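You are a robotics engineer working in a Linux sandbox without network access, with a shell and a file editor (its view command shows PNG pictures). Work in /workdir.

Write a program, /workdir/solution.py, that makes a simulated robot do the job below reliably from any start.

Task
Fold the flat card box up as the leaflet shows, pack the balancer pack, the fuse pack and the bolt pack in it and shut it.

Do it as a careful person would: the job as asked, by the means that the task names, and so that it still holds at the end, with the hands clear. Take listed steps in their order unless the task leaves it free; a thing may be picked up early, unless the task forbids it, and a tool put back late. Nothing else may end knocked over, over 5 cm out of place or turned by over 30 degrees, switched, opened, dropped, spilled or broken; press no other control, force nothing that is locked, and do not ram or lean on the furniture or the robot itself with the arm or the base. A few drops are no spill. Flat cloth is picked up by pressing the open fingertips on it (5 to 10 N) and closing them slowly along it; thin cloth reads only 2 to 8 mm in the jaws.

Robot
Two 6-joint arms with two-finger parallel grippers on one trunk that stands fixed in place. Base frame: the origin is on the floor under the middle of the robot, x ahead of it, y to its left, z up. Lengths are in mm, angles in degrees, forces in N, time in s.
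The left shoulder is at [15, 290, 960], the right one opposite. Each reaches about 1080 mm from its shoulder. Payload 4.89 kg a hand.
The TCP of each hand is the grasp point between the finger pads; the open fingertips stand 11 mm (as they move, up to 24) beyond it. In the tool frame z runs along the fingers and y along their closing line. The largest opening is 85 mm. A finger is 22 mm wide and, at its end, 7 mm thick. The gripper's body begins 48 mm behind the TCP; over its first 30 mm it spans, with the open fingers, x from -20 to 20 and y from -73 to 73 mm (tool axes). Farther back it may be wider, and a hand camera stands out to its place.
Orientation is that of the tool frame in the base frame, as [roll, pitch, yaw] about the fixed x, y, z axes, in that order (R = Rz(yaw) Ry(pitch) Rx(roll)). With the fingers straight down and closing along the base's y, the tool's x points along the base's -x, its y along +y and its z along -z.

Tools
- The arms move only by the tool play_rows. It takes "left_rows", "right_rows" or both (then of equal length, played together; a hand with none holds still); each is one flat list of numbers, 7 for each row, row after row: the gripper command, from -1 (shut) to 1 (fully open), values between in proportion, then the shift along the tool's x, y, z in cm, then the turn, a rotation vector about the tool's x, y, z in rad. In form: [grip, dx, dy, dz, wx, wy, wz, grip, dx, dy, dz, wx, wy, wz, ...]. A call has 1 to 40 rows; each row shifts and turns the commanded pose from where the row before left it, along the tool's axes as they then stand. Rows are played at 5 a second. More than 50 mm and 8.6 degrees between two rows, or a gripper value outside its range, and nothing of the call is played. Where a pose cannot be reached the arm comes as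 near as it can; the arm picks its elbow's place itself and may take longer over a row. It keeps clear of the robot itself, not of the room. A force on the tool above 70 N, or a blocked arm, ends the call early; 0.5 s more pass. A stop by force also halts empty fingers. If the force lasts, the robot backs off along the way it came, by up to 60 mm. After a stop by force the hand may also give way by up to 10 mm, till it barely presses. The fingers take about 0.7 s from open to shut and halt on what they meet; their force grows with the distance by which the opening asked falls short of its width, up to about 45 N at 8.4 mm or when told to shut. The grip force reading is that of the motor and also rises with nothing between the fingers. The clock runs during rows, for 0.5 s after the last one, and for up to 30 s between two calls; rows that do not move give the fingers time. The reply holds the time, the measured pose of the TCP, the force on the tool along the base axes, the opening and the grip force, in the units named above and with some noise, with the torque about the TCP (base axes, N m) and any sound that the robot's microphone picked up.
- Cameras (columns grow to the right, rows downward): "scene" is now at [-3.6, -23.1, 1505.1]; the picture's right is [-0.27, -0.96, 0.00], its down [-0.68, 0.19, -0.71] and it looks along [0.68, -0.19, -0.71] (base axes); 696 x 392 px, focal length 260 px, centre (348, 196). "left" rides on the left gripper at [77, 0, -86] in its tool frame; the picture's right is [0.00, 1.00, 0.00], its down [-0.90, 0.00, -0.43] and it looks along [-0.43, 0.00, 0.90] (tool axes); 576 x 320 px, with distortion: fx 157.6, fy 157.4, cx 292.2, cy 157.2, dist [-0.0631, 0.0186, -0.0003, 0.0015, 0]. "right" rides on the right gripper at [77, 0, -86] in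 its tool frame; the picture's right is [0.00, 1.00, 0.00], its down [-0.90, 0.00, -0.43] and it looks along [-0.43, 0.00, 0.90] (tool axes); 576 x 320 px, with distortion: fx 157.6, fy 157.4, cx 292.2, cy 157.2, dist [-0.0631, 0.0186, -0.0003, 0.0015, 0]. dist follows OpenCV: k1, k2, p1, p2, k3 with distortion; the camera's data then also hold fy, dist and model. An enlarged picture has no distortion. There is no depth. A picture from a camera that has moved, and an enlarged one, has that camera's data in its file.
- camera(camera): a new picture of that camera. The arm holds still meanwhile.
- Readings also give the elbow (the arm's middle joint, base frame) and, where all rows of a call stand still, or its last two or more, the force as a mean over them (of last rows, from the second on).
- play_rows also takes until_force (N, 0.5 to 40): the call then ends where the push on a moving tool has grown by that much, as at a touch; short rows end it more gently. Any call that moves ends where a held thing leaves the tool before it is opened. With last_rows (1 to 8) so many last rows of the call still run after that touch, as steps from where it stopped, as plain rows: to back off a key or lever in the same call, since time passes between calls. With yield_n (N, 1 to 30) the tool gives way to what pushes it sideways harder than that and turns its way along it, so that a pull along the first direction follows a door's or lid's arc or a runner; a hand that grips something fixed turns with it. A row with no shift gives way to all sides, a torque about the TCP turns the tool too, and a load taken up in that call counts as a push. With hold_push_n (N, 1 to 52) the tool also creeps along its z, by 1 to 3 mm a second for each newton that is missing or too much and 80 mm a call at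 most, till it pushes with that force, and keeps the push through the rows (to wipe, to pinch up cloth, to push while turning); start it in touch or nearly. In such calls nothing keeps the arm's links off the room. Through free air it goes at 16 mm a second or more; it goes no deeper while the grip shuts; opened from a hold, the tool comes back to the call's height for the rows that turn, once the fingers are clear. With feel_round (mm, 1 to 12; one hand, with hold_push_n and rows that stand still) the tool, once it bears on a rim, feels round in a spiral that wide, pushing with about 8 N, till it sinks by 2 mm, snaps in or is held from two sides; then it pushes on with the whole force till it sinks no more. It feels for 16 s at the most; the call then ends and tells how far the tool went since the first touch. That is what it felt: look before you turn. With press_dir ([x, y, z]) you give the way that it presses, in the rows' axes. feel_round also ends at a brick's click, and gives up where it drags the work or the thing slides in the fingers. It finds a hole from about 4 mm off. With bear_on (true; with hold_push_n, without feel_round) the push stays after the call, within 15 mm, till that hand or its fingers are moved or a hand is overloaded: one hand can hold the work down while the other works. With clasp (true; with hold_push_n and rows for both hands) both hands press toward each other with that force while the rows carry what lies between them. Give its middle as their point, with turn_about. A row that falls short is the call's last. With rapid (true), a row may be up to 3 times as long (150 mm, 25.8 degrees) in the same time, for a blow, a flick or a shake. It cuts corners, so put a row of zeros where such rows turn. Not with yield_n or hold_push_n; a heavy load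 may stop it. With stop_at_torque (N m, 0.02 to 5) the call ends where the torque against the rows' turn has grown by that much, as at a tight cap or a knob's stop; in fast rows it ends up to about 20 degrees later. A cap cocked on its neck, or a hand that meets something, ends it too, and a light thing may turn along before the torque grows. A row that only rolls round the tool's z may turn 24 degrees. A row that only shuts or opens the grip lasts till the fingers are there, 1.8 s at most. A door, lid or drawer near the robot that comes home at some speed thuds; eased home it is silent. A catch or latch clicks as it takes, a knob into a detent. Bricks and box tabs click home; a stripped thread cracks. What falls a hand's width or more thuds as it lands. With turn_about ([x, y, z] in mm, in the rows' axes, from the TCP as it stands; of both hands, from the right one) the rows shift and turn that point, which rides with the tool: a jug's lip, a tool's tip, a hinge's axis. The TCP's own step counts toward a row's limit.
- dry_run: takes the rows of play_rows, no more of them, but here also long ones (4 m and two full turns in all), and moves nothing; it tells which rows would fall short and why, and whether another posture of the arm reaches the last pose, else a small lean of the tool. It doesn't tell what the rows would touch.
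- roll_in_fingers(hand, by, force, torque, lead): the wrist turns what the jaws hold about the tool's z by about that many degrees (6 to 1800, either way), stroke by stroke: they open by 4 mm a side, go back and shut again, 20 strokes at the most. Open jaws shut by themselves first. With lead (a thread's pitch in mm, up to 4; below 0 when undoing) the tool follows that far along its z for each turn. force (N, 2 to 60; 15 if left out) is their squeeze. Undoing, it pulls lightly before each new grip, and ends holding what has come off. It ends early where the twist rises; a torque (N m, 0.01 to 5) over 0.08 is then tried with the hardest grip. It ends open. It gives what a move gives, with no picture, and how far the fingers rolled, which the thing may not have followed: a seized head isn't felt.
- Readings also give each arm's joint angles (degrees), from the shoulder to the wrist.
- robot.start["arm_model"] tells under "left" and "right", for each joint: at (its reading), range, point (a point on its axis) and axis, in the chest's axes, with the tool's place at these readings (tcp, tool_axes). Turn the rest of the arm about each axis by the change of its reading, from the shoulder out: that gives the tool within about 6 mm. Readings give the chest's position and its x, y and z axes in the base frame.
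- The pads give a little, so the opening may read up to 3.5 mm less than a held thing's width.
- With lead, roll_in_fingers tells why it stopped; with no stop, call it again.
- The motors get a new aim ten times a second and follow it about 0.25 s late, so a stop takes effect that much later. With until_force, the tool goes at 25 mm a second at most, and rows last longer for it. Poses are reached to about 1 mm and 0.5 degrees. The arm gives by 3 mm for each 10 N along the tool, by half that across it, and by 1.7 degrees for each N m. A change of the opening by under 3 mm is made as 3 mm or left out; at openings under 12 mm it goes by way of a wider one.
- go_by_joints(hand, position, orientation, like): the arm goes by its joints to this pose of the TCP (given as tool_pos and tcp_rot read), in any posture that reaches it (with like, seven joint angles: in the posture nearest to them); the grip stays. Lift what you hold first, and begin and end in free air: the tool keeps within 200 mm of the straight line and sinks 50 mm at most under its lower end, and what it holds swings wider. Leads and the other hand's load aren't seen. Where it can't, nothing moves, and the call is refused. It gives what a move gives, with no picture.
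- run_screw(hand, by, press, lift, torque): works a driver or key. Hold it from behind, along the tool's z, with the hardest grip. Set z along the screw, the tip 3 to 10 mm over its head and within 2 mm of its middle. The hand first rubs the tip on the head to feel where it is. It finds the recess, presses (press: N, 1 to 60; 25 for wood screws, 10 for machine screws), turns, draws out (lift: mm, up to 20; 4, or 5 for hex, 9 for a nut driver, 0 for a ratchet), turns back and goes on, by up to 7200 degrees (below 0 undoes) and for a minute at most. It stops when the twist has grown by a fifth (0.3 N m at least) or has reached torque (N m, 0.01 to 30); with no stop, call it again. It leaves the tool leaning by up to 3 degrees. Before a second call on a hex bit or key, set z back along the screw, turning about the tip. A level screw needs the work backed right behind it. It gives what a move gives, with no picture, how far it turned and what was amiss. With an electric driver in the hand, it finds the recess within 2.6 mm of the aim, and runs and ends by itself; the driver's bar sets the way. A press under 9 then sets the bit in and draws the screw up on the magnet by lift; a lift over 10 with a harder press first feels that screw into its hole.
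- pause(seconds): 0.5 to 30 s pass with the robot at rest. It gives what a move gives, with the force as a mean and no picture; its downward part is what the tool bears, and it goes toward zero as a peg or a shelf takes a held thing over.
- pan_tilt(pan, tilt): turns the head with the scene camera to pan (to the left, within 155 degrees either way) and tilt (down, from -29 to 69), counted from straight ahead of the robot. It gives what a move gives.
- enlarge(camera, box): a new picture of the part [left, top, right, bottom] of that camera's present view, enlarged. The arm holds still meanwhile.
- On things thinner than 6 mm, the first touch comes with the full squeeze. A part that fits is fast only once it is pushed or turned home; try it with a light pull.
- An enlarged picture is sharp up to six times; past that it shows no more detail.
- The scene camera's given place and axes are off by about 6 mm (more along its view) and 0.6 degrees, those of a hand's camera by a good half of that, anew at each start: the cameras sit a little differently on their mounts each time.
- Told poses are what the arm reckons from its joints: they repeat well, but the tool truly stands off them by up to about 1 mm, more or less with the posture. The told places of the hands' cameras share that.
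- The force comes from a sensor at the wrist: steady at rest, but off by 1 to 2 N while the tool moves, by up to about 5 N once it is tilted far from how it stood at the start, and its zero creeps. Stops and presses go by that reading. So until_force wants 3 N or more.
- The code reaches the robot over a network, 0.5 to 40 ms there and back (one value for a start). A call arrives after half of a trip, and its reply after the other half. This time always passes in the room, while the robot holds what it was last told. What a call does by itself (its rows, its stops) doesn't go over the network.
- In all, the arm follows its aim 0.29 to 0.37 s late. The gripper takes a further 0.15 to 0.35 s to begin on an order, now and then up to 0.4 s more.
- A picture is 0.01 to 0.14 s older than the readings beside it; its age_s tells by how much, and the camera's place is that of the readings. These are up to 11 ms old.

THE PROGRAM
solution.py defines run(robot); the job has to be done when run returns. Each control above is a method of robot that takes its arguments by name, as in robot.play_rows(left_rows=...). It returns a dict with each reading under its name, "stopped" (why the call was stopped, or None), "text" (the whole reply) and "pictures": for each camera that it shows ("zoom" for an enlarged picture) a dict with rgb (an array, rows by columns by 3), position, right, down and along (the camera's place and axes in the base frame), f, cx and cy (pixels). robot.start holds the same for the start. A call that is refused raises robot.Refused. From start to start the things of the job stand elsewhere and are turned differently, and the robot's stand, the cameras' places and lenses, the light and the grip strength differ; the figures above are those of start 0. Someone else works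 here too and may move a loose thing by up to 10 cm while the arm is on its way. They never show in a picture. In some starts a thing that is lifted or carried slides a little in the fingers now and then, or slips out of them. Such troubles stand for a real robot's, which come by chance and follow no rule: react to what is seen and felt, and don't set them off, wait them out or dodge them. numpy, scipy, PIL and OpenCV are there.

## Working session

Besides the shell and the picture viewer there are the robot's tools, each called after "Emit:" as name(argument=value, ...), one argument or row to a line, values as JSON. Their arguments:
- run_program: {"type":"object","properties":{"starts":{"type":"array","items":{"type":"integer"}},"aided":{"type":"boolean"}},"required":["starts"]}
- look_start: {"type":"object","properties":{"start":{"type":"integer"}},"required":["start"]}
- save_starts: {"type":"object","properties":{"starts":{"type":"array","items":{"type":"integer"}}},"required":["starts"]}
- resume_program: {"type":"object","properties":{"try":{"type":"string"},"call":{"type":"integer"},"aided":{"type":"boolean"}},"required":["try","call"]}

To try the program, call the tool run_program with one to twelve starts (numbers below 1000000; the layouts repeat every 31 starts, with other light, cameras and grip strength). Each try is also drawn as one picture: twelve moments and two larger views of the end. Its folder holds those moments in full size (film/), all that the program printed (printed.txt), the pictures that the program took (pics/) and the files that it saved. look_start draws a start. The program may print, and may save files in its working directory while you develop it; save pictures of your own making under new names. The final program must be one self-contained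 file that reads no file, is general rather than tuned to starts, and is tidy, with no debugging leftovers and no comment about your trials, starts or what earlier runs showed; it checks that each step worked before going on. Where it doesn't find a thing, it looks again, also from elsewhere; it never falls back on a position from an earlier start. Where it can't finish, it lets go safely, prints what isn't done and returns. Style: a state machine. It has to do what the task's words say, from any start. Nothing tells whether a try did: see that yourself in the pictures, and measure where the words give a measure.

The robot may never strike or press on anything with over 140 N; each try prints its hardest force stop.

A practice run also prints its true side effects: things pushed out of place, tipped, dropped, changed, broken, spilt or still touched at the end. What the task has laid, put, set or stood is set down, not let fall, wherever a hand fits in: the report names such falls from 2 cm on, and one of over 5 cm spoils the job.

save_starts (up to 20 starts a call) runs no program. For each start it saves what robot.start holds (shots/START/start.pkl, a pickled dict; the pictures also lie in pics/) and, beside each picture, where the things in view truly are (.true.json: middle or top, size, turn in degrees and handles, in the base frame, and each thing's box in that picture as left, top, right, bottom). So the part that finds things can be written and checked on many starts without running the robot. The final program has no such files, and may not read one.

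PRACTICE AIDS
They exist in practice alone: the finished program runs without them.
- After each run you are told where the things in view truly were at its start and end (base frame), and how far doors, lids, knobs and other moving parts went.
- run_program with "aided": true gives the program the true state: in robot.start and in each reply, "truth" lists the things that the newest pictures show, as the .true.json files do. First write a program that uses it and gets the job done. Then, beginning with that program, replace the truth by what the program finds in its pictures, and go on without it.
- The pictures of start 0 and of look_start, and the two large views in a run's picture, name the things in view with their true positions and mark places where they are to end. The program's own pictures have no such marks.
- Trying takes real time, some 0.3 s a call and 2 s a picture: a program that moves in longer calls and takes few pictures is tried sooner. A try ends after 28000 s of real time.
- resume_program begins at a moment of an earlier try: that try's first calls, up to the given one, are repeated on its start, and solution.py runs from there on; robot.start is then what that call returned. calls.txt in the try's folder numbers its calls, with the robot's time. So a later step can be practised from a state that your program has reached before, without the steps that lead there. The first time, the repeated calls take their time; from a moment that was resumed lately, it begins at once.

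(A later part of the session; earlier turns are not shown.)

View /workdir/v/m.png

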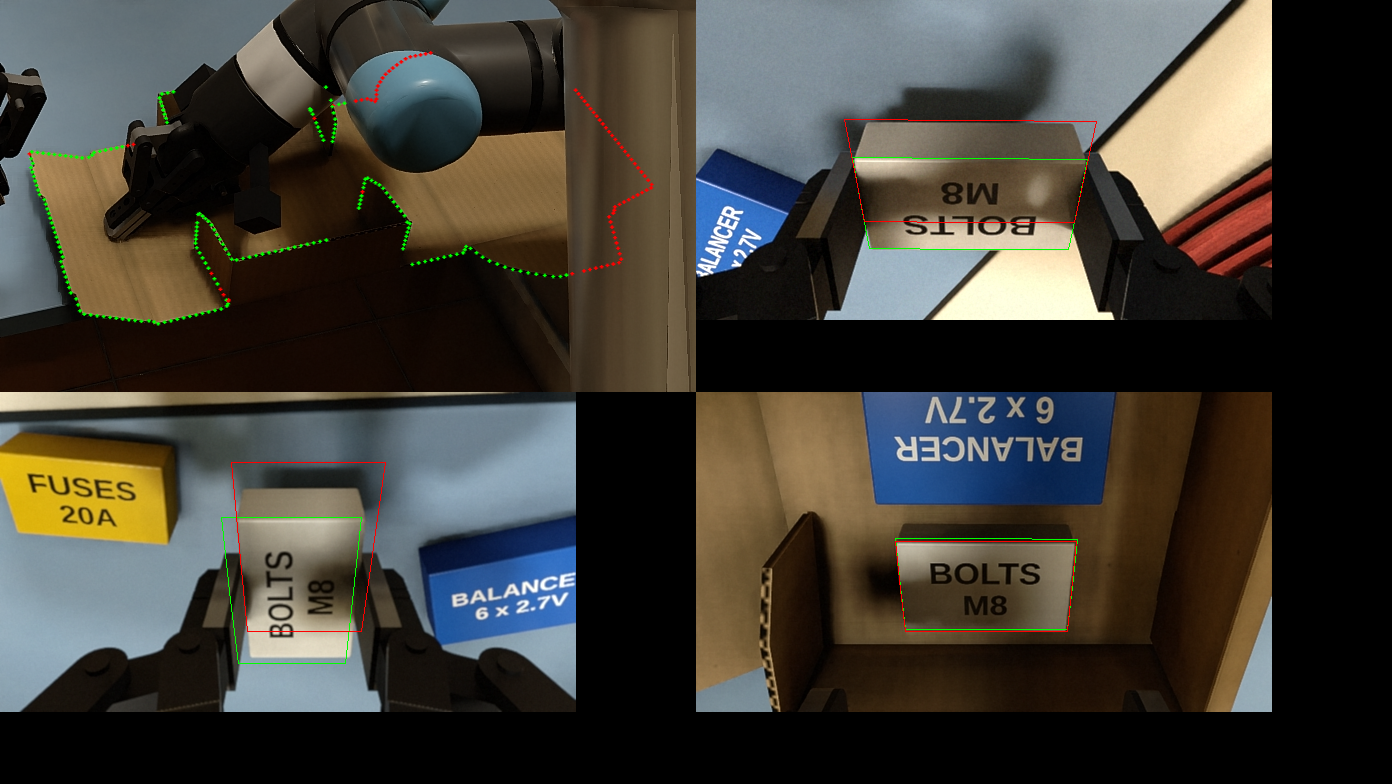

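```bash
cd /workdir && ls && wc -l src/*.py && cat src/1_base.py
```

```text
__pycache__
build.sh
dev
fk.sh
fks.sh
mont.py
ortho.py
pics
pr.sh
res.py
runs
shots
sm.sh
solution.py
src
start0
v
  268 src/1_base.py
  146 src/2_model.py
  318 src/3_vision.py
  155 src/4_table.py
  787 src/5_job.py
 1674 total
"""Folds the flat card box, packs the three packs in it and shuts it.

Lengths are in mm, angles in degrees, forces in N. The box's own frame has its origin on the
table under the middle of the floor, x toward the robot (once the box is laid out), y toward
the lid and z up.
"""
import math
from collections import Counter, namedtuple
from itertools import islice

import cv2
import numpy as np
from scipy.spatial import ConvexHull
from scipy.spatial.transform import Rotation
from scipy.stats import siegelslopes

X, Y, Z = np.eye(3)


class Trouble(Exception):
    """A step did not work out."""


class Slipped(Trouble):
    """What a hand carried has left it."""


# ---------------------------------------------------------------- geometry

def vec(*values):
    return np.array(values, float)


def unit(v):
    return np.asarray(v, float) / np.linalg.norm(v)


def sin_cos(angle):
    return math.sin(math.radians(angle)), math.cos(math.radians(angle))


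def wrap(angle, period=360):
    return (angle + period / 2) % period - period / 2


def turn(axis, angle):
    x, y, z = unit(axis)
    s, c = sin_cos(angle)
    K = np.array([[0, -z, y], [z, 0, -x], [-y, x, 0]])
    return np.eye(3) + s * K + (1 - c) * K @ K


def tool_axes(along, camera):
    """Orientation with the fingers along one direction and the camera toward another."""
    z = unit(along)
    x = unit(camera - z * (camera @ z))
    return np.c_[x, np.cross(z, x), z]


def leaning(toward_y, toward_x=0, roll=0):
    """Fingers down with the camera toward x, then rolled, and the hand's body leant over."""
    return turn(Y, toward_x) @ turn(X, -toward_y) @ turn(Z, roll) @ tool_axes(-Z, X)


# ---------------------------------------------------------------- the arms

Pose = namedtuple("Pose", "p R grip")

FULL_GRIP = 85
PAD_HALF_WIDTH = 11
PAD_THICKNESS = 6.5
FINGER_FLARE = 28            # how steeply a finger's back spreads from its tip
STRETCH_LIMIT = 803          # shoulder to first wrist joint; the straight arm has 817
ROLL_LIMIT = 168


def tip_reach(grip):
    """How far the fingertips stand beyond the TCP."""
    return math.sqrt(57.5 ** 2 - (grip / 2 - 5.6) ** 2) - 33.2


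def lowest_tip(R, grip=0):
    """The point of the fingertips that meets a level top first, in tool axes."""
    corners = np.array([(x * PAD_HALF_WIDTH, y * (grip / 2 + PAD_THICKNESS), tip_reach(grip))
                        for x in (-1, 1) for y in (-1, 1)])
    height = corners @ R[2]
    return corners[height < height.min() + 0.5].mean(0)


def finger_points(grip):
    """Points along the outer edges of both fingers, in tool axes."""
    tip, half = tip_reach(grip), grip / 2
    lines = [[(11, half + 6.5, tip), (11, half + 6.5, tip - 36)],
             [(11, half, tip), (11, half, tip - 36)],
             [(7, half + 12.5, tip - 7), (7, half + 30, tip - 44), (6, 62, -65)],
             [(19.5, half + 8, tip - 44), (19.5, 20, -90)]]
    quarter = np.concatenate([np.linspace(a, b, 19) for line in lines for a, b in zip(line, line[1:])])
    return np.concatenate([quarter * (x, y, 1) for x in (-1, 1) for y in (-1, 1)])


def hand_points(grip):
    """The fingers, the palm, the wrist, the camera and the box opposite it, in tool axes."""
    rings = [(radius * c, radius * s, z) for radius, z in ((38, -100), (38, -135), (42, -170), (60, -205), (60, -280))
             for s, c in map(sin_cos, range(0, 360, 20))]
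    blocks = [(x, y, z) for x in (*range(-57, -35, 6), *range(42, 103, 6)) for y in (-17, 0, 17) for z in (-123, -81)]
    return np.concatenate([finger_points(grip), rings, blocks])


class Hand:
    """One arm: its readings, where it is aimed and what it can reach."""

    def __init__(self, name, reply):
        self.name = name
        self.side = 1 if name == "left" else -1
        self.shoulder = vec(60, 420 * self.side, 960)
        self.bearing = None
        self.loaded = False
        self.read(reply)
        self.aim = Pose(self.p, self.R, min(self.width, FULL_GRIP))

    def read(self, reply):
        self.p = vec(*reply[self.name + "_tool_pos"])
        self.R = Rotation.from_euler("xyz", reply[self.name + "_tcp_rot"], degrees=True).as_matrix()
        self.force = vec(*reply[self.name + "_ft_force"])
        self.width = reply[self.name + "_gripper_width"]

    def sync(self):
        self.aim = Pose(self.p, self.R, self.aim.grip)

    def shifted(self, shift):
        return self.aim._replace(p=self.aim.p + shift)

    def gripping(self, grip):
        return self.aim._replace(grip=grip)

    def posture(self, p, R):
        """The arm's stretch and the last joint's roll at a pose."""
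        wrist = p - 242 * R[:, 2] - self.shoulder
        swing = math.atan2(wrist[1], wrist[0]) + self.side * math.asin(134 / max(134, math.hypot(*wrist[:2])))
        s, c = math.sin(swing), math.cos(swing)
        ahead = R[0, 2] * c + R[1, 2] * s
        link = unit((-R[2, 2] * c, -R[2, 2] * s, ahead))
        joint = wrist - 100 * link
        stretch = math.hypot(joint[0] * c + joint[1] * s, joint[2])
        return stretch, math.degrees(math.atan2(link @ R[:, 1], -link @ R[:, 0]))

    def reaches(self, pose, spare=0):
        stretch, roll = self.posture(pose.p, pose.R)
        return stretch < STRETCH_LIMIT + 7 - 2 * spare and abs(roll) < ROLL_LIMIT - spare

    def lean_to_reach(self, tip, R, axis):
        """R, turned about the axis as far as it takes to get the fingertips to a point."""
        for angle in range(45):
            leant = turn(axis, angle) @ R
            if self.posture(tip - tip_reach(0) * leant[:, 2], leant)[0] < STRETCH_LIMIT - 5:
                return leant
        raise Trouble(f"the {self.name} hand does not reach the box")

    def sweep(self, start, goal, count=12):
        """Poses along a line; the hand rolls the way round that its last joint allows."""
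        def split(R):
            axis = np.cross(-Z, R[:, 2])
            tilt = axis * math.acos(min(1, -R[2, 2])) / max(np.linalg.norm(axis), 1e-9)
            camera = Rotation.from_rotvec(-tilt).apply(R[:, 0])
            return tilt, math.degrees(math.atan2(camera[1], camera[0]))

        (tilt0, roll0), (tilt1, roll1) = split(start.R), split(goal.R)
        joint = self.posture(start.p, start.R)[1] - self.posture(goal.p, goal.R)[1]
        roll = joint + wrap(roll1 - roll0 - joint)
        tilt1 = turn(Z, -roll) @ tilt1
        return [Pose(start.p + (goal.p - start.p) * t,
                     turn(Z, roll * t) @ Rotation.from_rotvec(tilt0 + (tilt1 - tilt0) * t).as_matrix()
                     @ leaning(0, 0, roll0), goal.grip) for t in np.linspace(0, 1, count + 1)[1:]]


def steps_between(start, goal, step, twist):
    angle = np.degrees(Rotation.from_matrix(start.R.T @ goal.R).magnitude())
    return max(1, math.ceil(max(np.linalg.norm(goal.p - start.p) / step, angle / twist)))


def subdivide(start, way, step, twist):
    poses = []
    for goal in way:
        count = steps_between(start, goal, step, twist)
        spin = Rotation.from_matrix(start.R.T @ goal.R).as_rotvec()
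        poses += [Pose(start.p + (goal.p - start.p) * t, start.R @ Rotation.from_rotvec(spin * t).as_matrix(),
                       goal.grip) for t in np.linspace(0, 1, count + 1)[1:]]
        start = goal
    return poses


class Arms:
    """Turns ways through poses into rows and keeps the hands' readings up to date."""

    def __init__(self, robot):
        self.robot = robot
        self.left, self.right = self.hands = Hand("left", robot.start), Hand("right", robot.start)
        self.clicks = 0

    def play(self, paths, **options):
        """One call of play_rows; gives the reason if it was stopped."""
        for hand, path in paths.items():
            rows = []
            for pose in path:
                rows += [2 * pose.grip / FULL_GRIP - 1, *(hand.aim.R.T @ (pose.p - hand.aim.p) / 10),
                         *Rotation.from_matrix(hand.aim.R.T @ pose.R).as_rotvec()]
                hand.aim = pose
            options[hand.name + "_rows"] = [float(value) for value in rows]
        reply = self.robot.play_rows(**options)
        self.clicks += str(reply.get("heard", "")).count("click")
        for hand in self.hands:
            hand.read(reply)
            if reply["stopped"] or hand not in paths:
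                hand.sync()
        if "left the tool" in (reply["stopped"] or "") and any(hand.loaded for hand in paths):
            raise Slipped(reply["stopped"])
        return reply["stopped"]

    def move(self, ways, step=40, twist=8, still=0):
        """Takes each hand through its poses, then rests there for so many rows."""
        for _ in range(4):
            paths = {hand: subdivide(hand.aim, way, step, twist) for hand, way in ways.items()}
            length = max(map(len, paths.values())) + still
            paths = {hand: path + path[-1:] * (length - len(path)) for hand, path in paths.items()}
            for first in range(0, length, 40):
                stopped = self.play({hand: path[first:first + 40] for hand, path in paths.items()})
                if stopped:
                    break
            else:
                return
            if "left the tool" not in stopped:
                break
            misses = sum(np.linalg.norm([pose.p - hand.p for pose in path[first:first + 40]], axis=1)
                         for hand, path in paths.items())
            ways = {hand: path[first + int(np.argmin(misses)):] for hand, path in paths.items()}
            still = 0
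        raise Trouble(stopped)

    def feel(self, hand, pose, force, step=2):
        """Goes slowly toward a pose; tells whether it touched something on the way."""
        return bool(self.play({hand: subdivide(hand.aim, [pose], step, 8)[:40]}, until_force=force))

    def travel(self, goals, height):
        """Takes hands up to a height, across, and down to their goals."""
        ways = {}
        for hand, goal in goals.items():
            start, end = (pose._replace(p=vec(*pose.p[:2], max(pose.p[2], height))) for pose in (hand.aim, goal))
            ways[hand] = [start, *hand.sweep(start, end, steps_between(start, end, 45, 7.5)), goal]
        self.move(ways, step=46, still=2)
        for hand, goal in goals.items():
            hand.sync()
            if np.linalg.norm(hand.p - goal.p) > 15:
                raise Trouble(f"the {hand.name} hand fell short of its goal")

    def bear(self, hand, force, place):
        """Presses straight down and keeps on pressing while the other hand works."""
        hand.bearing = place
        self.play({hand: [hand.aim] * 3}, hold_push_n=force, bear_on=True, press_dir=list(map(float, -hand.aim.R[2])))
        hand.sync()
        if hand.force[2] < force / 3:
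            raise Trouble(f"the {hand.name} hand found nothing to hold down")

    def lift(self, hand, by):
        """Goes straight up, off whatever the hand presses on."""
        hand.sync()
        hand.bearing = None
        self.move({hand: [hand.shifted(Z * by)]}, step=25, still=2)
        hand.sync()
```

```bash
cd /workdir && cat src/2_model.py src/3_vision.py
```

```text
# ---------------------------------------------------------------- the box and the packs

HALF_CARD = 1.5
SIDE_X, EAR_Y, FRONT_Y, BACK_Y, LID_Y, FLAP_Y, WING_X = 91.4, 70.7, -74.1, 74.2, 129.2, 267.1, 87
RIM = 58                     # height of the rolled front wall


class Panel:
    """A piece of the flat blank. Its outline begins and ends on the crease to its parent."""

    def __init__(self, parent, outline, mirror=(1, 1)):
        self.parent = parent
        self.outline = np.array([(x * mirror[0], y * mirror[1], HALF_CARD) for x, y in outline])
        self.hinge = (self.outline[0] + self.outline[-1]) / 2
        self.along = np.abs(unit(self.outline[0] - self.outline[-1]))
        across = np.cross(Z, self.along)
        self.out = across * np.sign(across @ (self.outline.mean(0) - self.hinge))
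        self.axis = np.cross(self.out, Z)
        self.length = ((self.outline - self.hinge) @ self.out).max()
        self.bounds = ConvexHull(self.outline[:, :2]).equations

    def beyond(self, points):
        """How far points of the flat blank's plane lie outside the outline."""
        return (points[:, :2] @ self.bounds[:, :2].T + self.bounds[:, 2]).max(1)


def mirrored(half):
    return half + [(-x, y) for x, y in reversed(half)]


def lay_out_panels():
    panels = {
        "floor": Panel(None, mirrored([(SIDE_X, FRONT_Y), (SIDE_X, BACK_Y)])),
        "front wall": Panel("floor", mirrored([(93, FRONT_Y), (93, -129.1)])),
        "wall top": Panel("front wall", mirrored([(88.5, -129.1), (88.5, -136.1)])),
        "inner wall": Panel("wall top", mirrored([(88.5, -136.1), (86, -190), (69, -190), (69, -193),
                                                  (33, -193), (33, -190)])),
        "back wall": Panel("floor", mirrored([(92.2, BACK_Y), (92.2, LID_Y)])),
        "lid": Panel("back wall", mirrored([(WING_X, LID_Y), (WING_X, FLAP_Y)])),
        "flap": Panel("lid", mirrored([(82, FLAP_Y), (70, 313)])),
    }
    side = [(SIDE_X, -EAR_Y), (146.4, -EAR_Y), (146.4, EAR_Y), (SIDE_X, EAR_Y)]
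    ear = [(95, EAR_Y), (95, 130.7), (135, 130.7), (145, 110.7), (145, EAR_Y)]
    wing = [(WING_X, 133), (103, 140.5), (116.3, 153.6), (125.5, 168.7), (134, 186), (134, 243), (WING_X, 260)]
    for sign, where in ((1, "near"), (-1, "far")):
        panels[f"{where} side"] = Panel("floor", side, (sign, 1))
        panels[f"{where} back ear"] = Panel(f"{where} side", ear, (sign, 1))
        panels[f"{where} front ear"] = Panel(f"{where} side", ear, (sign, -1))
        panels[f"{where} wing"] = Panel("lid", wing, (sign, 1))
    return panels


PANELS = lay_out_panels()
READY_TO_PACK = {**dict.fromkeys(PANELS, 90.0), "floor": 0.0, "back wall": 42.0, "lid": 3.0, "flap": 52.0}


class Thing:
    """Something that rests on the table: the middle of its foot and its turn."""

    def __init__(self, origin, yaw):
        self.origin, self.yaw = np.array(origin, float), yaw

    @property
    def axes(self):
        return turn(Z, self.yaw)

    def to_base(self, points):
        return self.origin + np.asarray(points, float) @ self.axes.T

    def to_own(self, points):
        return (points - self.origin) @ self.axes

    def corners(self):
        return np.concatenate(self.shapes())


class Box(Thing):
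    """The box with the angle of each crease: 0 is flat and 90 is folded."""

    def __init__(self, origin, yaw, angles=None):
        super().__init__(origin, yaw)
        self.angles = dict(angles or dict.fromkeys(PANELS, 0.0))

    def placed(self, origin, yaw):
        return Box(origin, yaw, self.angles)

    def bent(self, angles):
        return Box(self.origin, self.yaw, {**self.angles, **angles})

    def frames(self):
        """For each panel, the turn and shift that take the flat blank's points to the base frame."""
        frames = {"floor": (self.axes, self.origin)}
        for name, panel in PANELS.items():
            if panel.parent:
                R, shift = frames[panel.parent]
                fold = turn(panel.axis, self.angles[name])
                frames[name] = R @ fold, shift + R @ (panel.hinge - fold @ panel.hinge)
        return frames

    def shapes(self):
        return [PANELS[name].outline @ R.T + shift for name, (R, shift) in self.frames().items()]

    def clearance(self, points):
        """About how near the nearest of these points comes to the card."""
        gaps = []
        for name, (R, shift) in self.frames().items():
            flat = (points - shift) @ R
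            gaps.append(np.maximum(PANELS[name].beyond(flat), np.abs(flat[:, 2] - HALF_CARD) - HALF_CARD).min())
        return min(gaps)

    def pose(self, point, R, tool_point, grip=0):
        """The pose that puts a point of the tool on a point of the box; R is in the box's axes."""
        return Pose(self.to_base(point - R @ tool_point), self.axes @ R, grip)

    def touching(self, name, out, along, R, gap=0, grip=0, finger=0):
        """The pose at which the fingers (or one of them) lie against a panel's outer face."""
        panel, (fold, shift) = PANELS[name], self.frames()[name]
        axes, hinge, R = fold @ np.c_[panel.out, panel.along, -Z], fold @ panel.hinge + shift, self.axes @ R
        points = finger_points(grip)
        points = points[points[:, 1] * finger >= 0]
        p = hinge + axes @ vec(out, along, 0) - R @ vec(0, finger * grip / 2, tip_reach(grip))
        local = (p + points @ R.T - hinge) @ axes
        half_width = ((panel.outline - panel.hinge) @ panel.along).max() + HALF_CARD
        facing = (local[:, 0] < panel.length) & (np.abs(local[:, 1]) < half_width)
        return Pose(p + axes[:, 2] * (HALF_CARD + gap - local[facing, 2].min()), R, grip)


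PACK_SIZES = {"balancer": (72, 46, 18), "fuse": (56, 34, 17), "bolt": (60, 36, 17)}
PACK_COLOURS = {"balancer": ["blue"], "fuse": ["yellow"], "bolt": ["white", "cream", "buff"]}


class Pack(Thing):
    """A pack, with its size along its own x, y and z as it lies."""

    def __init__(self, name, origin, yaw, size=None):
        super().__init__(origin, yaw)
        self.name, self.size = name, size or PACK_SIZES[name]

    def placed(self, origin, yaw):
        return Pack(self.name, origin, yaw, self.size)

    def shapes(self):
        cube = np.array([(x, y, z) for x in (-0.5, 0, 0.5) for y in (-0.5, 0, 0.5) for z in (0, 1)])
        return [self.to_base(cube * self.size)]


# ---------------------------------------------------------------- pictures

class Camera:
    """A camera, with how far it sits off its told place (shift and turn, in its own axes)."""

    def __init__(self, robot, name, hand=None):
        self.robot, self.name, self.hand = robot, name, hand
        self.error = np.zeros(6)
        self.spread = vec(3, 3, 4, 0.4, 0.4, 0.4) * (1 if hand else 2)
        self.table_warmth = -0.18
        self.remember(robot.start["pictures"][name])

    def remember(self, picture):
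        self.whole = picture
        self.held_at = self.hand and (self.hand.p, self.hand.R)

    def overview(self):
        self.remember(self.robot.camera(camera=self.name)["pictures"][self.name])
        return View(self, self.whole)

    def look_at(self, points, margin):
        """An enlarged picture of these points and a margin round them."""
        points = np.concatenate([points + vec(x, y, 0) * margin for x in (-1, 1) for y in (-1, 1)])
        if self.hand:
            p, R = self.held_at
            points = p + (points - self.hand.p) @ self.hand.R @ R.T
        whole = View(self, self.whole)
        pixels, size = whole.project(points), vec(*whole.rgb.shape[1::-1])
        low = np.clip(pixels.min(0), 0, size - 40)
        box = [float(value) for value in (*low, *np.clip(pixels.max(0), low + 40, size))]
        return View(self, self.robot.enlarge(camera=self.name, box=box)["pictures"]["zoom"])


class View:
    """A picture together with the geometry of its camera."""

    def __init__(self, camera, picture):
        self.camera, self.picture = camera, picture
        self.rgb = cv2.GaussianBlur(np.asarray(picture["rgb"], np.float32), (0, 0), 0.7)
        self.f = picture["f"]
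        self.correct()

    def learn_table_colour(self, points):
        """Takes the table's colour from those of these points on it that show."""
        rgb = self.colours(self.project(points)[None])[0]
        warmth = np.log((rgb[:, 0] + 4) / (rgb[:, 2] + 4))[rgb.max(1) > 70]
        if (warmth < 0.1).sum() > 30:
            self.camera.table_warmth = np.median(warmth[warmth < 0.1])

    def correct(self):
        told = np.c_[self.picture["right"], self.picture["down"], self.picture["along"]]
        self.position = self.picture["position"] + told @ self.camera.error[:3]
        self.axes = told @ Rotation.from_rotvec(np.radians(self.camera.error[3:])).as_matrix()

    def project(self, points):
        local = (points - self.position) @ self.axes
        centre = vec(self.picture["cx"], self.picture["cy"]) - 0.5
        return centre + self.f * local[..., :2] / np.maximum(local[..., 2:], 1)

    def colours(self, pixels):
        """The colours at a two-dimensional array of pixels; black outside the picture."""
        return cv2.remap(self.rgb, np.clip(pixels, -9, 9999).astype(np.float32), None, cv2.INTER_LINEAR)

    def black_out(self, points):
        cv2.fillConvexPoly(self.rgb, cv2.convexHull(self.project(points).astype(np.int32)), (0, 0, 0))

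    def kinds(self, rgb):
        """Which of these colours belong to the table, the card and each pack; light off the card tints white."""
        red, green, blue = np.moveaxis(np.log(rgb + 4), -1, 0)
        warm, yellow = red - blue - self.camera.table_warmth, green - (red + blue) / 2
        dim, lit, glare = rgb.max(-1) > 26, rgb.max(-1) > 62, rgb.min(-1) > 238
        return {"sure": lit & ~glare,
                "table": lit & (warm > -0.25) & (warm < 0.11),
                "card": dim & (warm > 0.55) & (red - green < 0.55) & (yellow < 0.33),
                "blue": dim & (warm < -0.45),
                "yellow": dim & (yellow > 0.34),
                "white": lit & (warm > 0.11) & (warm < 0.52) | glare,
                "cream": lit & (warm > 0.11) & (warm < 0.68) | glare,
                "buff": lit & (warm > 0.11) & (warm < 0.85) | glare}


class Grid:
    """Square cells on the table's top; rows run along x and columns along y."""

    def __init__(self, low, high, z, cell):
        self.low, self.z, self.cell = vec(*low[:2]), z, cell
        x, y = np.meshgrid(np.arange(low[0], high[0], cell), np.arange(low[1], high[1], cell), indexing="ij")
        self.points = np.stack([x, y, np.full(x.shape, z)], -1)
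        self.shape = x.shape

    def cells(self, points):
        index = np.clip(np.rint((points[..., :2] - self.low) / self.cell), 0, np.subtract(self.shape, 1)).astype(int)
        return index[..., 0], index[..., 1]

    def cover(self, shapes, eye=None):
        """The cells under convex shapes, or those that the shapes hide from an eye."""
        mask = np.zeros(self.shape, np.uint8)
        for shape in shapes:
            if eye is not None:
                shape = eye + (shape - eye) * (self.z - eye[2]) / np.minimum(shape[:, 2:] - eye[2], -10)
            corners = np.rint((shape[:, 1::-1] - self.low[::-1]) / self.cell * 16).astype(np.int32)
            cv2.fillConvexPoly(mask, cv2.convexHull(corners), 1, shift=4)
        return mask > 0

    def distance(self, mask):
        """Each cell's distance from the nearest marked one."""
        return cv2.distanceTransform((~mask).astype(np.uint8), cv2.DIST_L2, 5).clip(0, 1e4) * self.cell


class Match(namedtuple("Match", "score thing")):
    def or_better(self, score, thing):
        return Match(score, thing) if score > self.score else self


def match(view, thing, kind, reach, yaws, cell):
    """Slides and turns a thing's silhouette over the picture; gives the best score (to 1) and place.

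    A stripe of the thing's colour that is too long for it, such as the next table, counts neither way.
    """
    radius = 1.3 * np.linalg.norm(thing.corners() - thing.origin, axis=1).max() + 20
    grid = Grid(thing.origin[:2] - radius - reach, thing.origin[:2] + radius + reach, thing.origin[2], cell)
    patch = Grid(thing.origin - radius, thing.origin + radius, thing.origin[2], cell)
    kinds = view.kinds(view.colours(view.project(grid.points)))
    speck, lettering = (np.ones((2 * round(size / cell) + 1,) * 2, np.uint8) for size in (1.2, 5))
    own = cv2.morphologyEx(kinds[kind].astype(np.uint8), cv2.MORPH_OPEN, speck)
    own = cv2.morphologyEx(own, cv2.MORPH_CLOSE, lettering)
    stripe = cv2.morphologyEx(own, cv2.MORPH_OPEN, np.ones((2 * round(0.9 * radius / cell) + 1, 1), np.uint8), borderValue=0)
    within = np.select([stripe > 0, own > 0, kinds["sure"]], [0, 1, -1]).astype(np.float32)
    around = np.select([stripe > 0, own > 0, kinds["table"] | kinds["card"]], [0.6, -1, 1], 0.6).astype(np.float32)
    best = Match(-1, thing)
    for yaw in yaws:
        inside = patch.cover(thing.placed(thing.origin, yaw).shapes(), view.position)
        ring = (patch.distance(inside) < 6 + 1.5 * cell) & ~inside
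        scores = sum(cv2.matchTemplate(evidence, (weight * part / part.sum()).astype(np.float32), cv2.TM_CCORR)
                     for evidence, part, weight in ((within, inside, 0.6), (around, ring, 0.4)))
        _, score, _, (column, row) = cv2.minMaxLoc(scores)
        best = best.or_better(score, thing.placed(thing.origin + vec(*(vec(row, column) * cell - reach), 0), yaw))
    return best


def match_colour(view, guess, reach):
    """Looks for a pack's colour within reach of a guess, lying on any of its faces."""
    length, width, height = PACK_SIZES[guess.name]
    best = Match(-1, guess)
    for size, doubt in (((length, width, height), 0), ((length, height, width), 0.07), ((width, height, length), 0.07)):
        for colour in PACK_COLOURS[guess.name]:
            _, pack = match(view, Pack(guess.name, guess.origin, 0, size), colour, reach, range(0, 180, 10), 3)
            score, pack = match(view, pack, colour, 10, pack.yaw + np.arange(-9, 10, 1.5), 1)
            best = best.or_better(score - doubt, pack)
            if best.score > 0.82:
                return best
    return best


def match_rim(view, pack, reach, yaws=range(0, 180, 2)):
    """Like match, but by the four edges of a pack's top, which show from close by even under glare."""
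    (length, width, height), best = pack.size, Match(-1, pack)
    offsets = Grid(-vec(length, width) / 2 - reach, vec(length, width) / 2 + reach + 1, height, 1).points
    for yaw in yaws:
        turned = pack.placed(pack.origin, yaw)
        tone = np.log(view.colours(view.project(turned.to_base(offsets))) + 12)
        ends, sides = (np.tanh(np.linalg.norm(slope, axis=2) / 0.12) for slope in np.gradient(tone, axis=(0, 1)))
        ends = cv2.blur(ends, (width - 1, 1))[:, width // 2:-width // 2]
        sides = cv2.blur(sides, (1, length - 1))[length // 2:-length // 2]
        edges = np.array([ends[:-length], ends[length:], sides[:, :-width], sides[:, width:]])
        _, score, _, (column, row) = cv2.minMaxLoc((edges.min(0) + edges.mean(0)) / 2)
        best = best.or_better(score, pack.placed(turned.to_base((row - reach, column - reach, 0)), yaw))
    return best


def find_pack(view, guess, reach):
    """Finds a pack in a picture from close by; None if it isn't there."""
    score, pack = match_rim(view, Pack(guess.name, guess.origin, 0), reach)
    return pack if score > 0.91 else match_colour(view, guess, reach).or_better(0.6, None).thing


# ---------------------------------------------------------------- fitting the box's edges

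NAMES = list(PANELS)


def sample_outlines():
    """Points along all outlines: place, outward direction, panel, and crease (0 on a cut edge)."""
    samples = []
    for index, panel in enumerate(PANELS.values()):
        following = np.roll(panel.outline, -1, axis=0)
        winding = np.sign(np.cross(panel.outline, following)[:, 2].sum())
        for a, b in zip(panel.outline, following):
            count = int(np.linalg.norm(b - a) / 5)
            for point in np.linspace(a, b, 2 * count + 1)[1::2]:
                creases = [number for number, other in enumerate(PANELS.values())
                           if other.parent and abs((point - other.hinge) @ other.out) < 0.5
                           and np.linalg.norm(point - other.hinge) < np.linalg.norm(other.outline[0] - other.hinge)]
                samples.append((point, winding * np.cross(unit(b - a), Z), index, max(creases, default=0)))
    return [np.array(column) for column in zip(*samples)]


def hangs_on(name, ancestor):
    return name == ancestor or bool(name) and hangs_on(PANELS[name].parent, ancestor)


EDGE_POINT, EDGE_OUT, EDGE_PANEL, EDGE_CREASE = sample_outlines()
MOVED_BY = {ancestor: np.array([hangs_on(name, ancestor) for name in NAMES])[EDGE_PANEL] for ancestor in NAMES}


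class Edges:
    """The edges of a box that a view should show, and how strong the picture's edges are beside them."""

    def __init__(self, view, box, search):
        frames = box.frames()
        R, shift = (np.array(part)[EDGE_PANEL] for part in zip(*frames.values()))
        middle = np.einsum("nij,nj->ni", R, EDGE_POINT) + shift
        out, normal = np.einsum("nij,nj->ni", R, EDGE_OUT), R[:, :, 2]
        sight = view.position - middle
        distance = np.linalg.norm(sight, axis=1)
        facing = (sight * normal).sum(1) / distance
        to_face = normal * np.sign(facing)[:, None] * HALF_CARD
        to_face = np.where(EDGE_CREASE[:, None] > 0, 0.8 * (to_face + out * HALF_CARD), to_face)
        folded = np.array([box.angles[name] for name in NAMES])[EDGE_CREASE] > 45
        shown = ((EDGE_CREASE == 0) | folded & (facing < -0.25)) & ~self.hidden(view, frames, middle + to_face)
        cut_shown = (EDGE_CREASE == 0) & ((sight * out).sum(1) > 0)

        pixel = view.project(middle + to_face)
        shown &= ((pixel > 4) & (pixel < vec(*view.rgb.shape[1::-1]) - 5)).all(1)
        slope = np.stack([view.project(middle + to_face + axis) - pixel for axis in (X, Y, Z)], -1)
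        across = np.einsum("nij,nj->ni", slope, np.cross(normal, out))[:, ::-1] * (1, -1)
        across /= np.maximum(np.linalg.norm(across, axis=1, keepdims=True), 1e-9)
        scale = np.maximum(view.f / distance, 1.0)
        behind = np.where(cut_shown[:, None], view.project(middle - to_face), pixel)

        self.offsets = np.arange(-search, search + 0.1, 0.5)
        lanes = (across * scale[:, None])[:, None] * np.arange(-search - 1, search + 1.1, 0.5)[:, None]
        strips = [view.colours(line[:, None] + lanes) for line in (pixel, behind)]
        tones = [np.log(strip + 12) for strip in strips]
        strength = sum(np.tanh(np.linalg.norm(tone[:, 3:-1] - tone[:, 1:-3], axis=2) / 0.3) for tone in tones) / 2
        kinds = view.kinds(strips[0])
        near_card = cv2.dilate(kinds["card"].astype(np.uint8), np.ones((1, 25), np.uint8))
        self.index = np.flatnonzero(shown & ((kinds["card"] | kinds["table"]).mean(1) > 0.2))
        self.strength = (strength * near_card[:, 2:-2])[self.index]
        self.points = middle[self.index]
        self.gradient = (np.einsum("ni,nij->nj", across, slope) / scale[:, None])[self.index]

    @staticmethod
    def hidden(view, frames, points):
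        hidden = np.zeros(len(points), bool)
        for number, (name, (R, shift)) in enumerate(frames.items()):
            eye, flat = (view.position - shift) @ R - Z * HALF_CARD, (points - shift) @ R - Z * HALF_CARD
            behind = np.flatnonzero((flat[:, 2] * np.sign(eye[2]) < -2) & (EDGE_PANEL != number))
            hit = eye + (flat[behind] - eye) * eye[2] / (eye[2] - flat[behind, 2:])
            hidden[behind] |= PANELS[name].beyond(hit) < 2
        return hidden

    def misses(self, window):
        """For each point, how far off the likeliest edge lies, and its strength."""
        best = (self.strength * np.exp(-0.5 * (self.offsets / window) ** 2)).argmax(1)
        near = np.abs(self.offsets - self.offsets[best][:, None]) <= 1
        weight = near * self.strength ** 3 + 1e-9 * near
        return (weight @ self.offsets) / weight.sum(1), self.strength[np.arange(len(best)), best]

    def support(self, name="floor"):
        """How well the picture bears out a panel and all that hangs on it, from 0 to 1."""
        found = self.strength[MOVED_BY[name][self.index]][:, np.abs(self.offsets) <= 1]
        return np.minimum(found.max(1, initial=0) / 0.4, 1).sum() / (len(found) + 4)


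def scan_angle(views, box, name, low, high):
    """Tries a crease through a range of angles and keeps the one that the pictures bear out best."""
    def merit(angle):
        support = sum(Edges(view, box.bent({name: angle}), 5).support(name) for view in views) / len(views)
        return support - 0.002 * abs(angle - box.angles[name])

    box.angles[name] = float(max(np.arange(low, high, 130 / (PANELS[name].length + 10)), key=merit))


def fit_box(views, box, loose=(), windows=(6, 4, 2.5, 1.5, 1.5), calibrate=False, height_spread=0.01):
    """Fits the box's place and folded creases, and if asked the cameras' errors, to the pictures' edges."""
    creases = [name for name in NAMES if box.angles[name] or name in loose]
    cameras = list(dict.fromkeys(view.camera for view in views)) if calibrate else []
    spread = np.concatenate([[30, 30, height_spread, 10], [10 if name in loose else 1 for name in creases],
                             *[camera.spread for camera in cameras]])
    moved = np.concatenate([np.zeros(4 + len(creases)), *[camera.error for camera in cameras]])
    for window in windows:
        frames, rows, misses, weights = box.frames(), [], [], []
        for view in views:
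            edges = Edges(view, box, max(5, 2 * window))

            def swing(axis, pivot):
                return np.radians((np.cross(axis, edges.points - pivot) * edges.gradient).sum(1))

            columns = [*edges.gradient.T, swing(Z, box.origin)]
            for name in creases:
                R, shift = frames[name]
                columns.append(swing(R @ PANELS[name].axis, R @ PANELS[name].hinge + shift) * MOVED_BY[name][edges.index])
            for camera in cameras:
                own = -float(camera is view.camera)
                columns += [own * edges.gradient @ axis for axis in view.axes.T]
                columns += [own * swing(axis, view.position) for axis in view.axes.T]
            miss, strength = edges.misses(window)
            rows.append(np.transpose(columns))
            misses.append(miss)
            weights.append(np.clip(strength / 0.4 - 0.3, 0, 1))
        rows, misses, weights = map(np.concatenate, (rows, misses, weights))
        step = np.zeros(len(spread))
        for tolerance in (window, window / 2, window / 3, window / 3):
            weight = weights / (1 + ((misses - rows @ step) / max(tolerance, 0.7)) ** 2)
            step = np.linalg.solve((rows.T * weight) @ rows + np.diag(spread ** -2.0),
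                                   (rows.T * weight) @ misses - moved / spread ** 2)
        moved += step
        box.origin, box.yaw = box.origin + step[:3], box.yaw + step[3]
        for name, change in zip(creases, step[4:]):
            box.angles[name] += change
        for camera, change in zip(cameras, step[4 + len(creases):].reshape(-1, 6)):
            camera.error = camera.error + change
        for view in views:
            view.correct()
    return min(Edges(view, box, 5).support() for view in views)
```

```bash
cd /workdir && cat src/4_table.py
```

```text
# ---------------------------------------------------------------- the table and the ways over it

def without_specks(mask, size=3):
    return cv2.morphologyEx(mask.astype(np.uint8), cv2.MORPH_OPEN, np.ones((size, size), np.uint8)) > 0


def table_top(view, grid, box):
    """The cells where the top of the table that the box lies on shows."""
    rgb = view.colours(view.project(grid.points))
    top, by_box = view.kinds(rgb)["table"], grid.distance(grid.cover(box.shapes(), view.position)) < 25
    if (top & by_box).sum() < 30:
        raise Trouble("the table is not to be seen")
    top = without_specks(top & (rgb[..., 2] > 0.6 * np.median(rgb[top & by_box, 2])))
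    labels = cv2.connectedComponents((top | by_box).astype(np.uint8))[1]
    return top & (labels == labels[grid.cells(box.origin)])


class Table:
    """The table's front edge and left end, the free top (with the next table's front) and what else stands about."""

    def __init__(self, view, box, packs):
        self.z = box.origin[2]
        self.grid = grid = Grid(box.origin[:2] - vec(500, 700), box.origin[:2] + vec(500, 800), self.z, 4)
        top, white = table_top(view, grid, box), view.kinds(view.colours(view.project(grid.points)))["white"]
        shapes = [shape for thing in (box, *packs) for shape in thing.shapes()]
        covered = grid.distance(grid.cover(shapes, view.position)) < 14
        x, y = grid.points[..., 0], grid.points[..., 1]

        columns = np.flatnonzero(top.sum(0) > 20)
        rows = top.argmax(0)[columns]
        bare = ~covered[rows, columns]
        self.slope, self.front = siegelslopes(x[rows, columns][bare] - 2, y[rows, columns][bare])
        self.left_end = np.median(np.where(top, y, -1e4).max(1)[top.sum(1) > 20])

        depth = x - self.front - self.slope * y
        beside = y > self.left_end - 6
        other = without_specks(~(top | covered | beside & white) & (depth > 15), 5)
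        self.heights = other * np.where(beside, 50.0, np.minimum(20 + 3 * grid.cell * other.cumsum(0), 320))
        self.free = (grid.distance(other) > 22) & (depth > 12) & (~beside | (depth < 112))

    def place(self, box, depth, y):
        """The box square to the front edge, with the middle of its floor so far behind it."""
        return box.placed(vec(self.front + self.slope * y + depth, y, self.z), 180 - math.degrees(self.slope))

    def within_reach(self):
        """How far to the right the left hand gets along the edge while it stays upright."""
        return 420 - math.sqrt(max(900 ** 2 - self.front ** 2, 0))

    def folding_place(self, box):
        return self.place(box, 56, np.clip(self.within_reach() - 50, self.left_end - 370, self.left_end - 213))

    def lid_place(self, box, depth=54):
        return self.place(box, depth, np.clip(self.within_reach() + 10, self.left_end - 260, self.left_end - 100))

    def packing_place(self, box):
        return self.lid_place(box, 98)


Grasp = namedtuple("Grasp", "hand quarter lean opening")
SQUEEZE = 4
HOVER = 35
LEANS = 0, 8, -8, 15, -15, 25, -25, 34, -35, -45, -52


def grasp_pose(pack, grasp, opening=0, rise=0):
    """The hand on a pack: its camera toward one of the pack's four sides, leaning that way."""
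    width = pack.size[1 - grasp.quarter % 2]
    R = turn(Z, pack.yaw + 90 * grasp.quarter) @ leaning(0, grasp.lean)
    height = max(pack.size[2] - 18, 0) + 4.5 + PAD_HALF_WIDTH * abs(sin_cos(grasp.lean)[0])
    return Pose(pack.origin + Z * (height + rise) - R[:, 2] * tip_reach(width), R, min(width + opening, FULL_GRIP))


class Planner:
    """Finds grasps, places and ways that keep a hand and its load clear of everything; the back ears give a little."""

    def __init__(self, table, box, others, spare):
        self.table, self.others, self.spare = table, list(others), spare
        self.box = box.bent({name: min(angle, 87) for name, angle in box.angles.items() if "back ear" in name})
        heights = table.heights.copy()
        for pack in self.others:
            heights[table.grid.cover(pack.shapes())] = pack.origin[2] + pack.size[2] - table.z
        self.heights = cv2.dilate(heights, np.ones((3, 3), np.uint8))

    def clear(self, hand, poses, margin, load=()):
        if not all(hand.reaches(pose, self.spare) for pose in poses):
            return False
        body = np.array([*hand_points(poses[-1].grip), *load])
        points = np.concatenate([pose.p + body @ pose.R.T for pose in poses])
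        above = points[:, 2] - self.table.z - self.heights[self.table.grid.cells(points)]
        return min(above.min(), self.box.clearance(points)) > margin + self.spare

    def way(self, hand, start, goal, pack=None):
        """The lowest clear way between two poses, with the pack that is held at the start; or None."""
        load = (pack.corners() - start.p) @ start.R if pack else ()
        nearer = [pose.p + unit(hand.shoulder - pose.p) * 120 + Z * 40 for pose in (start, goal)]
        over_box = [self.box.to_base(point) for point in ((-190, 0, 120), (0, -40, 150), (0, -40, 260))]
        detours = [[], *[[point] for point in nearer + over_box], [nearer[0], over_box[2]], [over_box[2], nearer[1]]]
        for detour in detours:
            for height in (60, 105, 150):
                ends = [pose._replace(p=vec(*pose.p[:2], max(pose.p[2], self.table.z + height))) for pose in (start, goal)]
                corners = np.array([ends[0].p, *detour, ends[1].p])
                gone = np.r_[0, np.linalg.norm(np.diff(corners, axis=0), axis=1).cumsum()]
                count = max(math.ceil(gone[-1] / 20), steps_between(start, goal, 20, 8))
                line = np.transpose([np.interp(np.linspace(0, gone[-1], count + 1)[1:], gone, axis) for axis in corners.T])
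                poses = [pose._replace(p=p) for pose, p in zip(hand.sweep(*ends, count), line)]
                if self.clear(hand, poses, 9, load):
                    return [ends[0], *poses]
        return None

    def grasps(self, hands, pack, leans=LEANS, quarters=range(4), margin=0):
        """The grasps that fit a pack, the most upright first."""
        for lean in leans:
            for hand in hands:
                for quarter in sorted(quarters, key=lambda k: abs(wrap(pack.yaw + 90 * k - 180))):
                    for opening in (24, 9):
                        grasp = Grasp(hand, quarter, lean, opening)
                        if self.fits(pack, grasp, opening, margin):
                            yield grasp
                            break

    def fits(self, pack, grasp, opening, margin=0):
        return self.clear(grasp.hand, [grasp_pose(pack, grasp, opening, rise) for rise in (0, 15, 30, 45)], margin)

    def transfer(self, grasps, pack, places):
        """One of the grasps and one of the places that the pack can be carried to with it; or None."""
        for grasp in grasps:
            for place in islice((place for place in places if self.fits(place, grasp, 6, 1 - self.spare)), 4):
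                if self.way(grasp.hand, grasp_pose(pack, grasp), grasp_pose(place, grasp), pack):
                    return grasp, place
        return None

    def slots(self, pack):
        """The balancer pack goes in the middle of the box and the others beside it, all lying front to back."""
        slots = [pack.placed(self.box.to_base((x, 1, 3)), self.box.yaw + yaw)
                 for x in ((0,) if pack.name == "balancer" else (-52, 52)) for yaw in (90, -90)]
        return [slot for slot in slots if all(np.linalg.norm(slot.origin - other.origin) > 42 for other in self.others)]

    def free_places(self, hands, pack, keep_off):
        """Places off the marked cells where a pack can later be taken the way that it goes into the box."""
        table, grid = self.table, self.table.grid
        later = Planner(table, table.packing_place(self.box).bent(READY_TO_PACK), self.others, self.spare)
        free = table.free & ~keep_off & (later.box.to_own(grid.points)[..., 1] < BACK_Y + 30)
        for thing in (later.box, *self.others):
            free &= grid.distance(grid.cover(thing.shapes())) > 26
        if pack.name == "bolt":                               # it would not show on the white table
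            free &= grid.points[..., 1] < table.left_end - 4
        points = grid.points[::5, ::5][(grid.distance(~free) > min(pack.size[:2]) / 2)[::5, ::5]]
        points = points[np.argsort(np.linalg.norm(points - later.box.to_base(-Y * 200), axis=1))]
        places = (pack.placed(point, pack.yaw + change) for point in points for change in (0, 30, -30, 60, -60, 90))
        quarters = (0, 2) if pack.name == "balancer" else (1, 3)
        handy = (place for place in places if free[grid.cells(place.corners())].all()
                 and later.transfer(later.grasps(hands, place, LEANS[:7], quarters, 1), place, later.slots(pack)[:2]))
        return [place.placed(place.origin, place.yaw + flip) for place in islice(handy, 30) for flip in (0, 180)]
```

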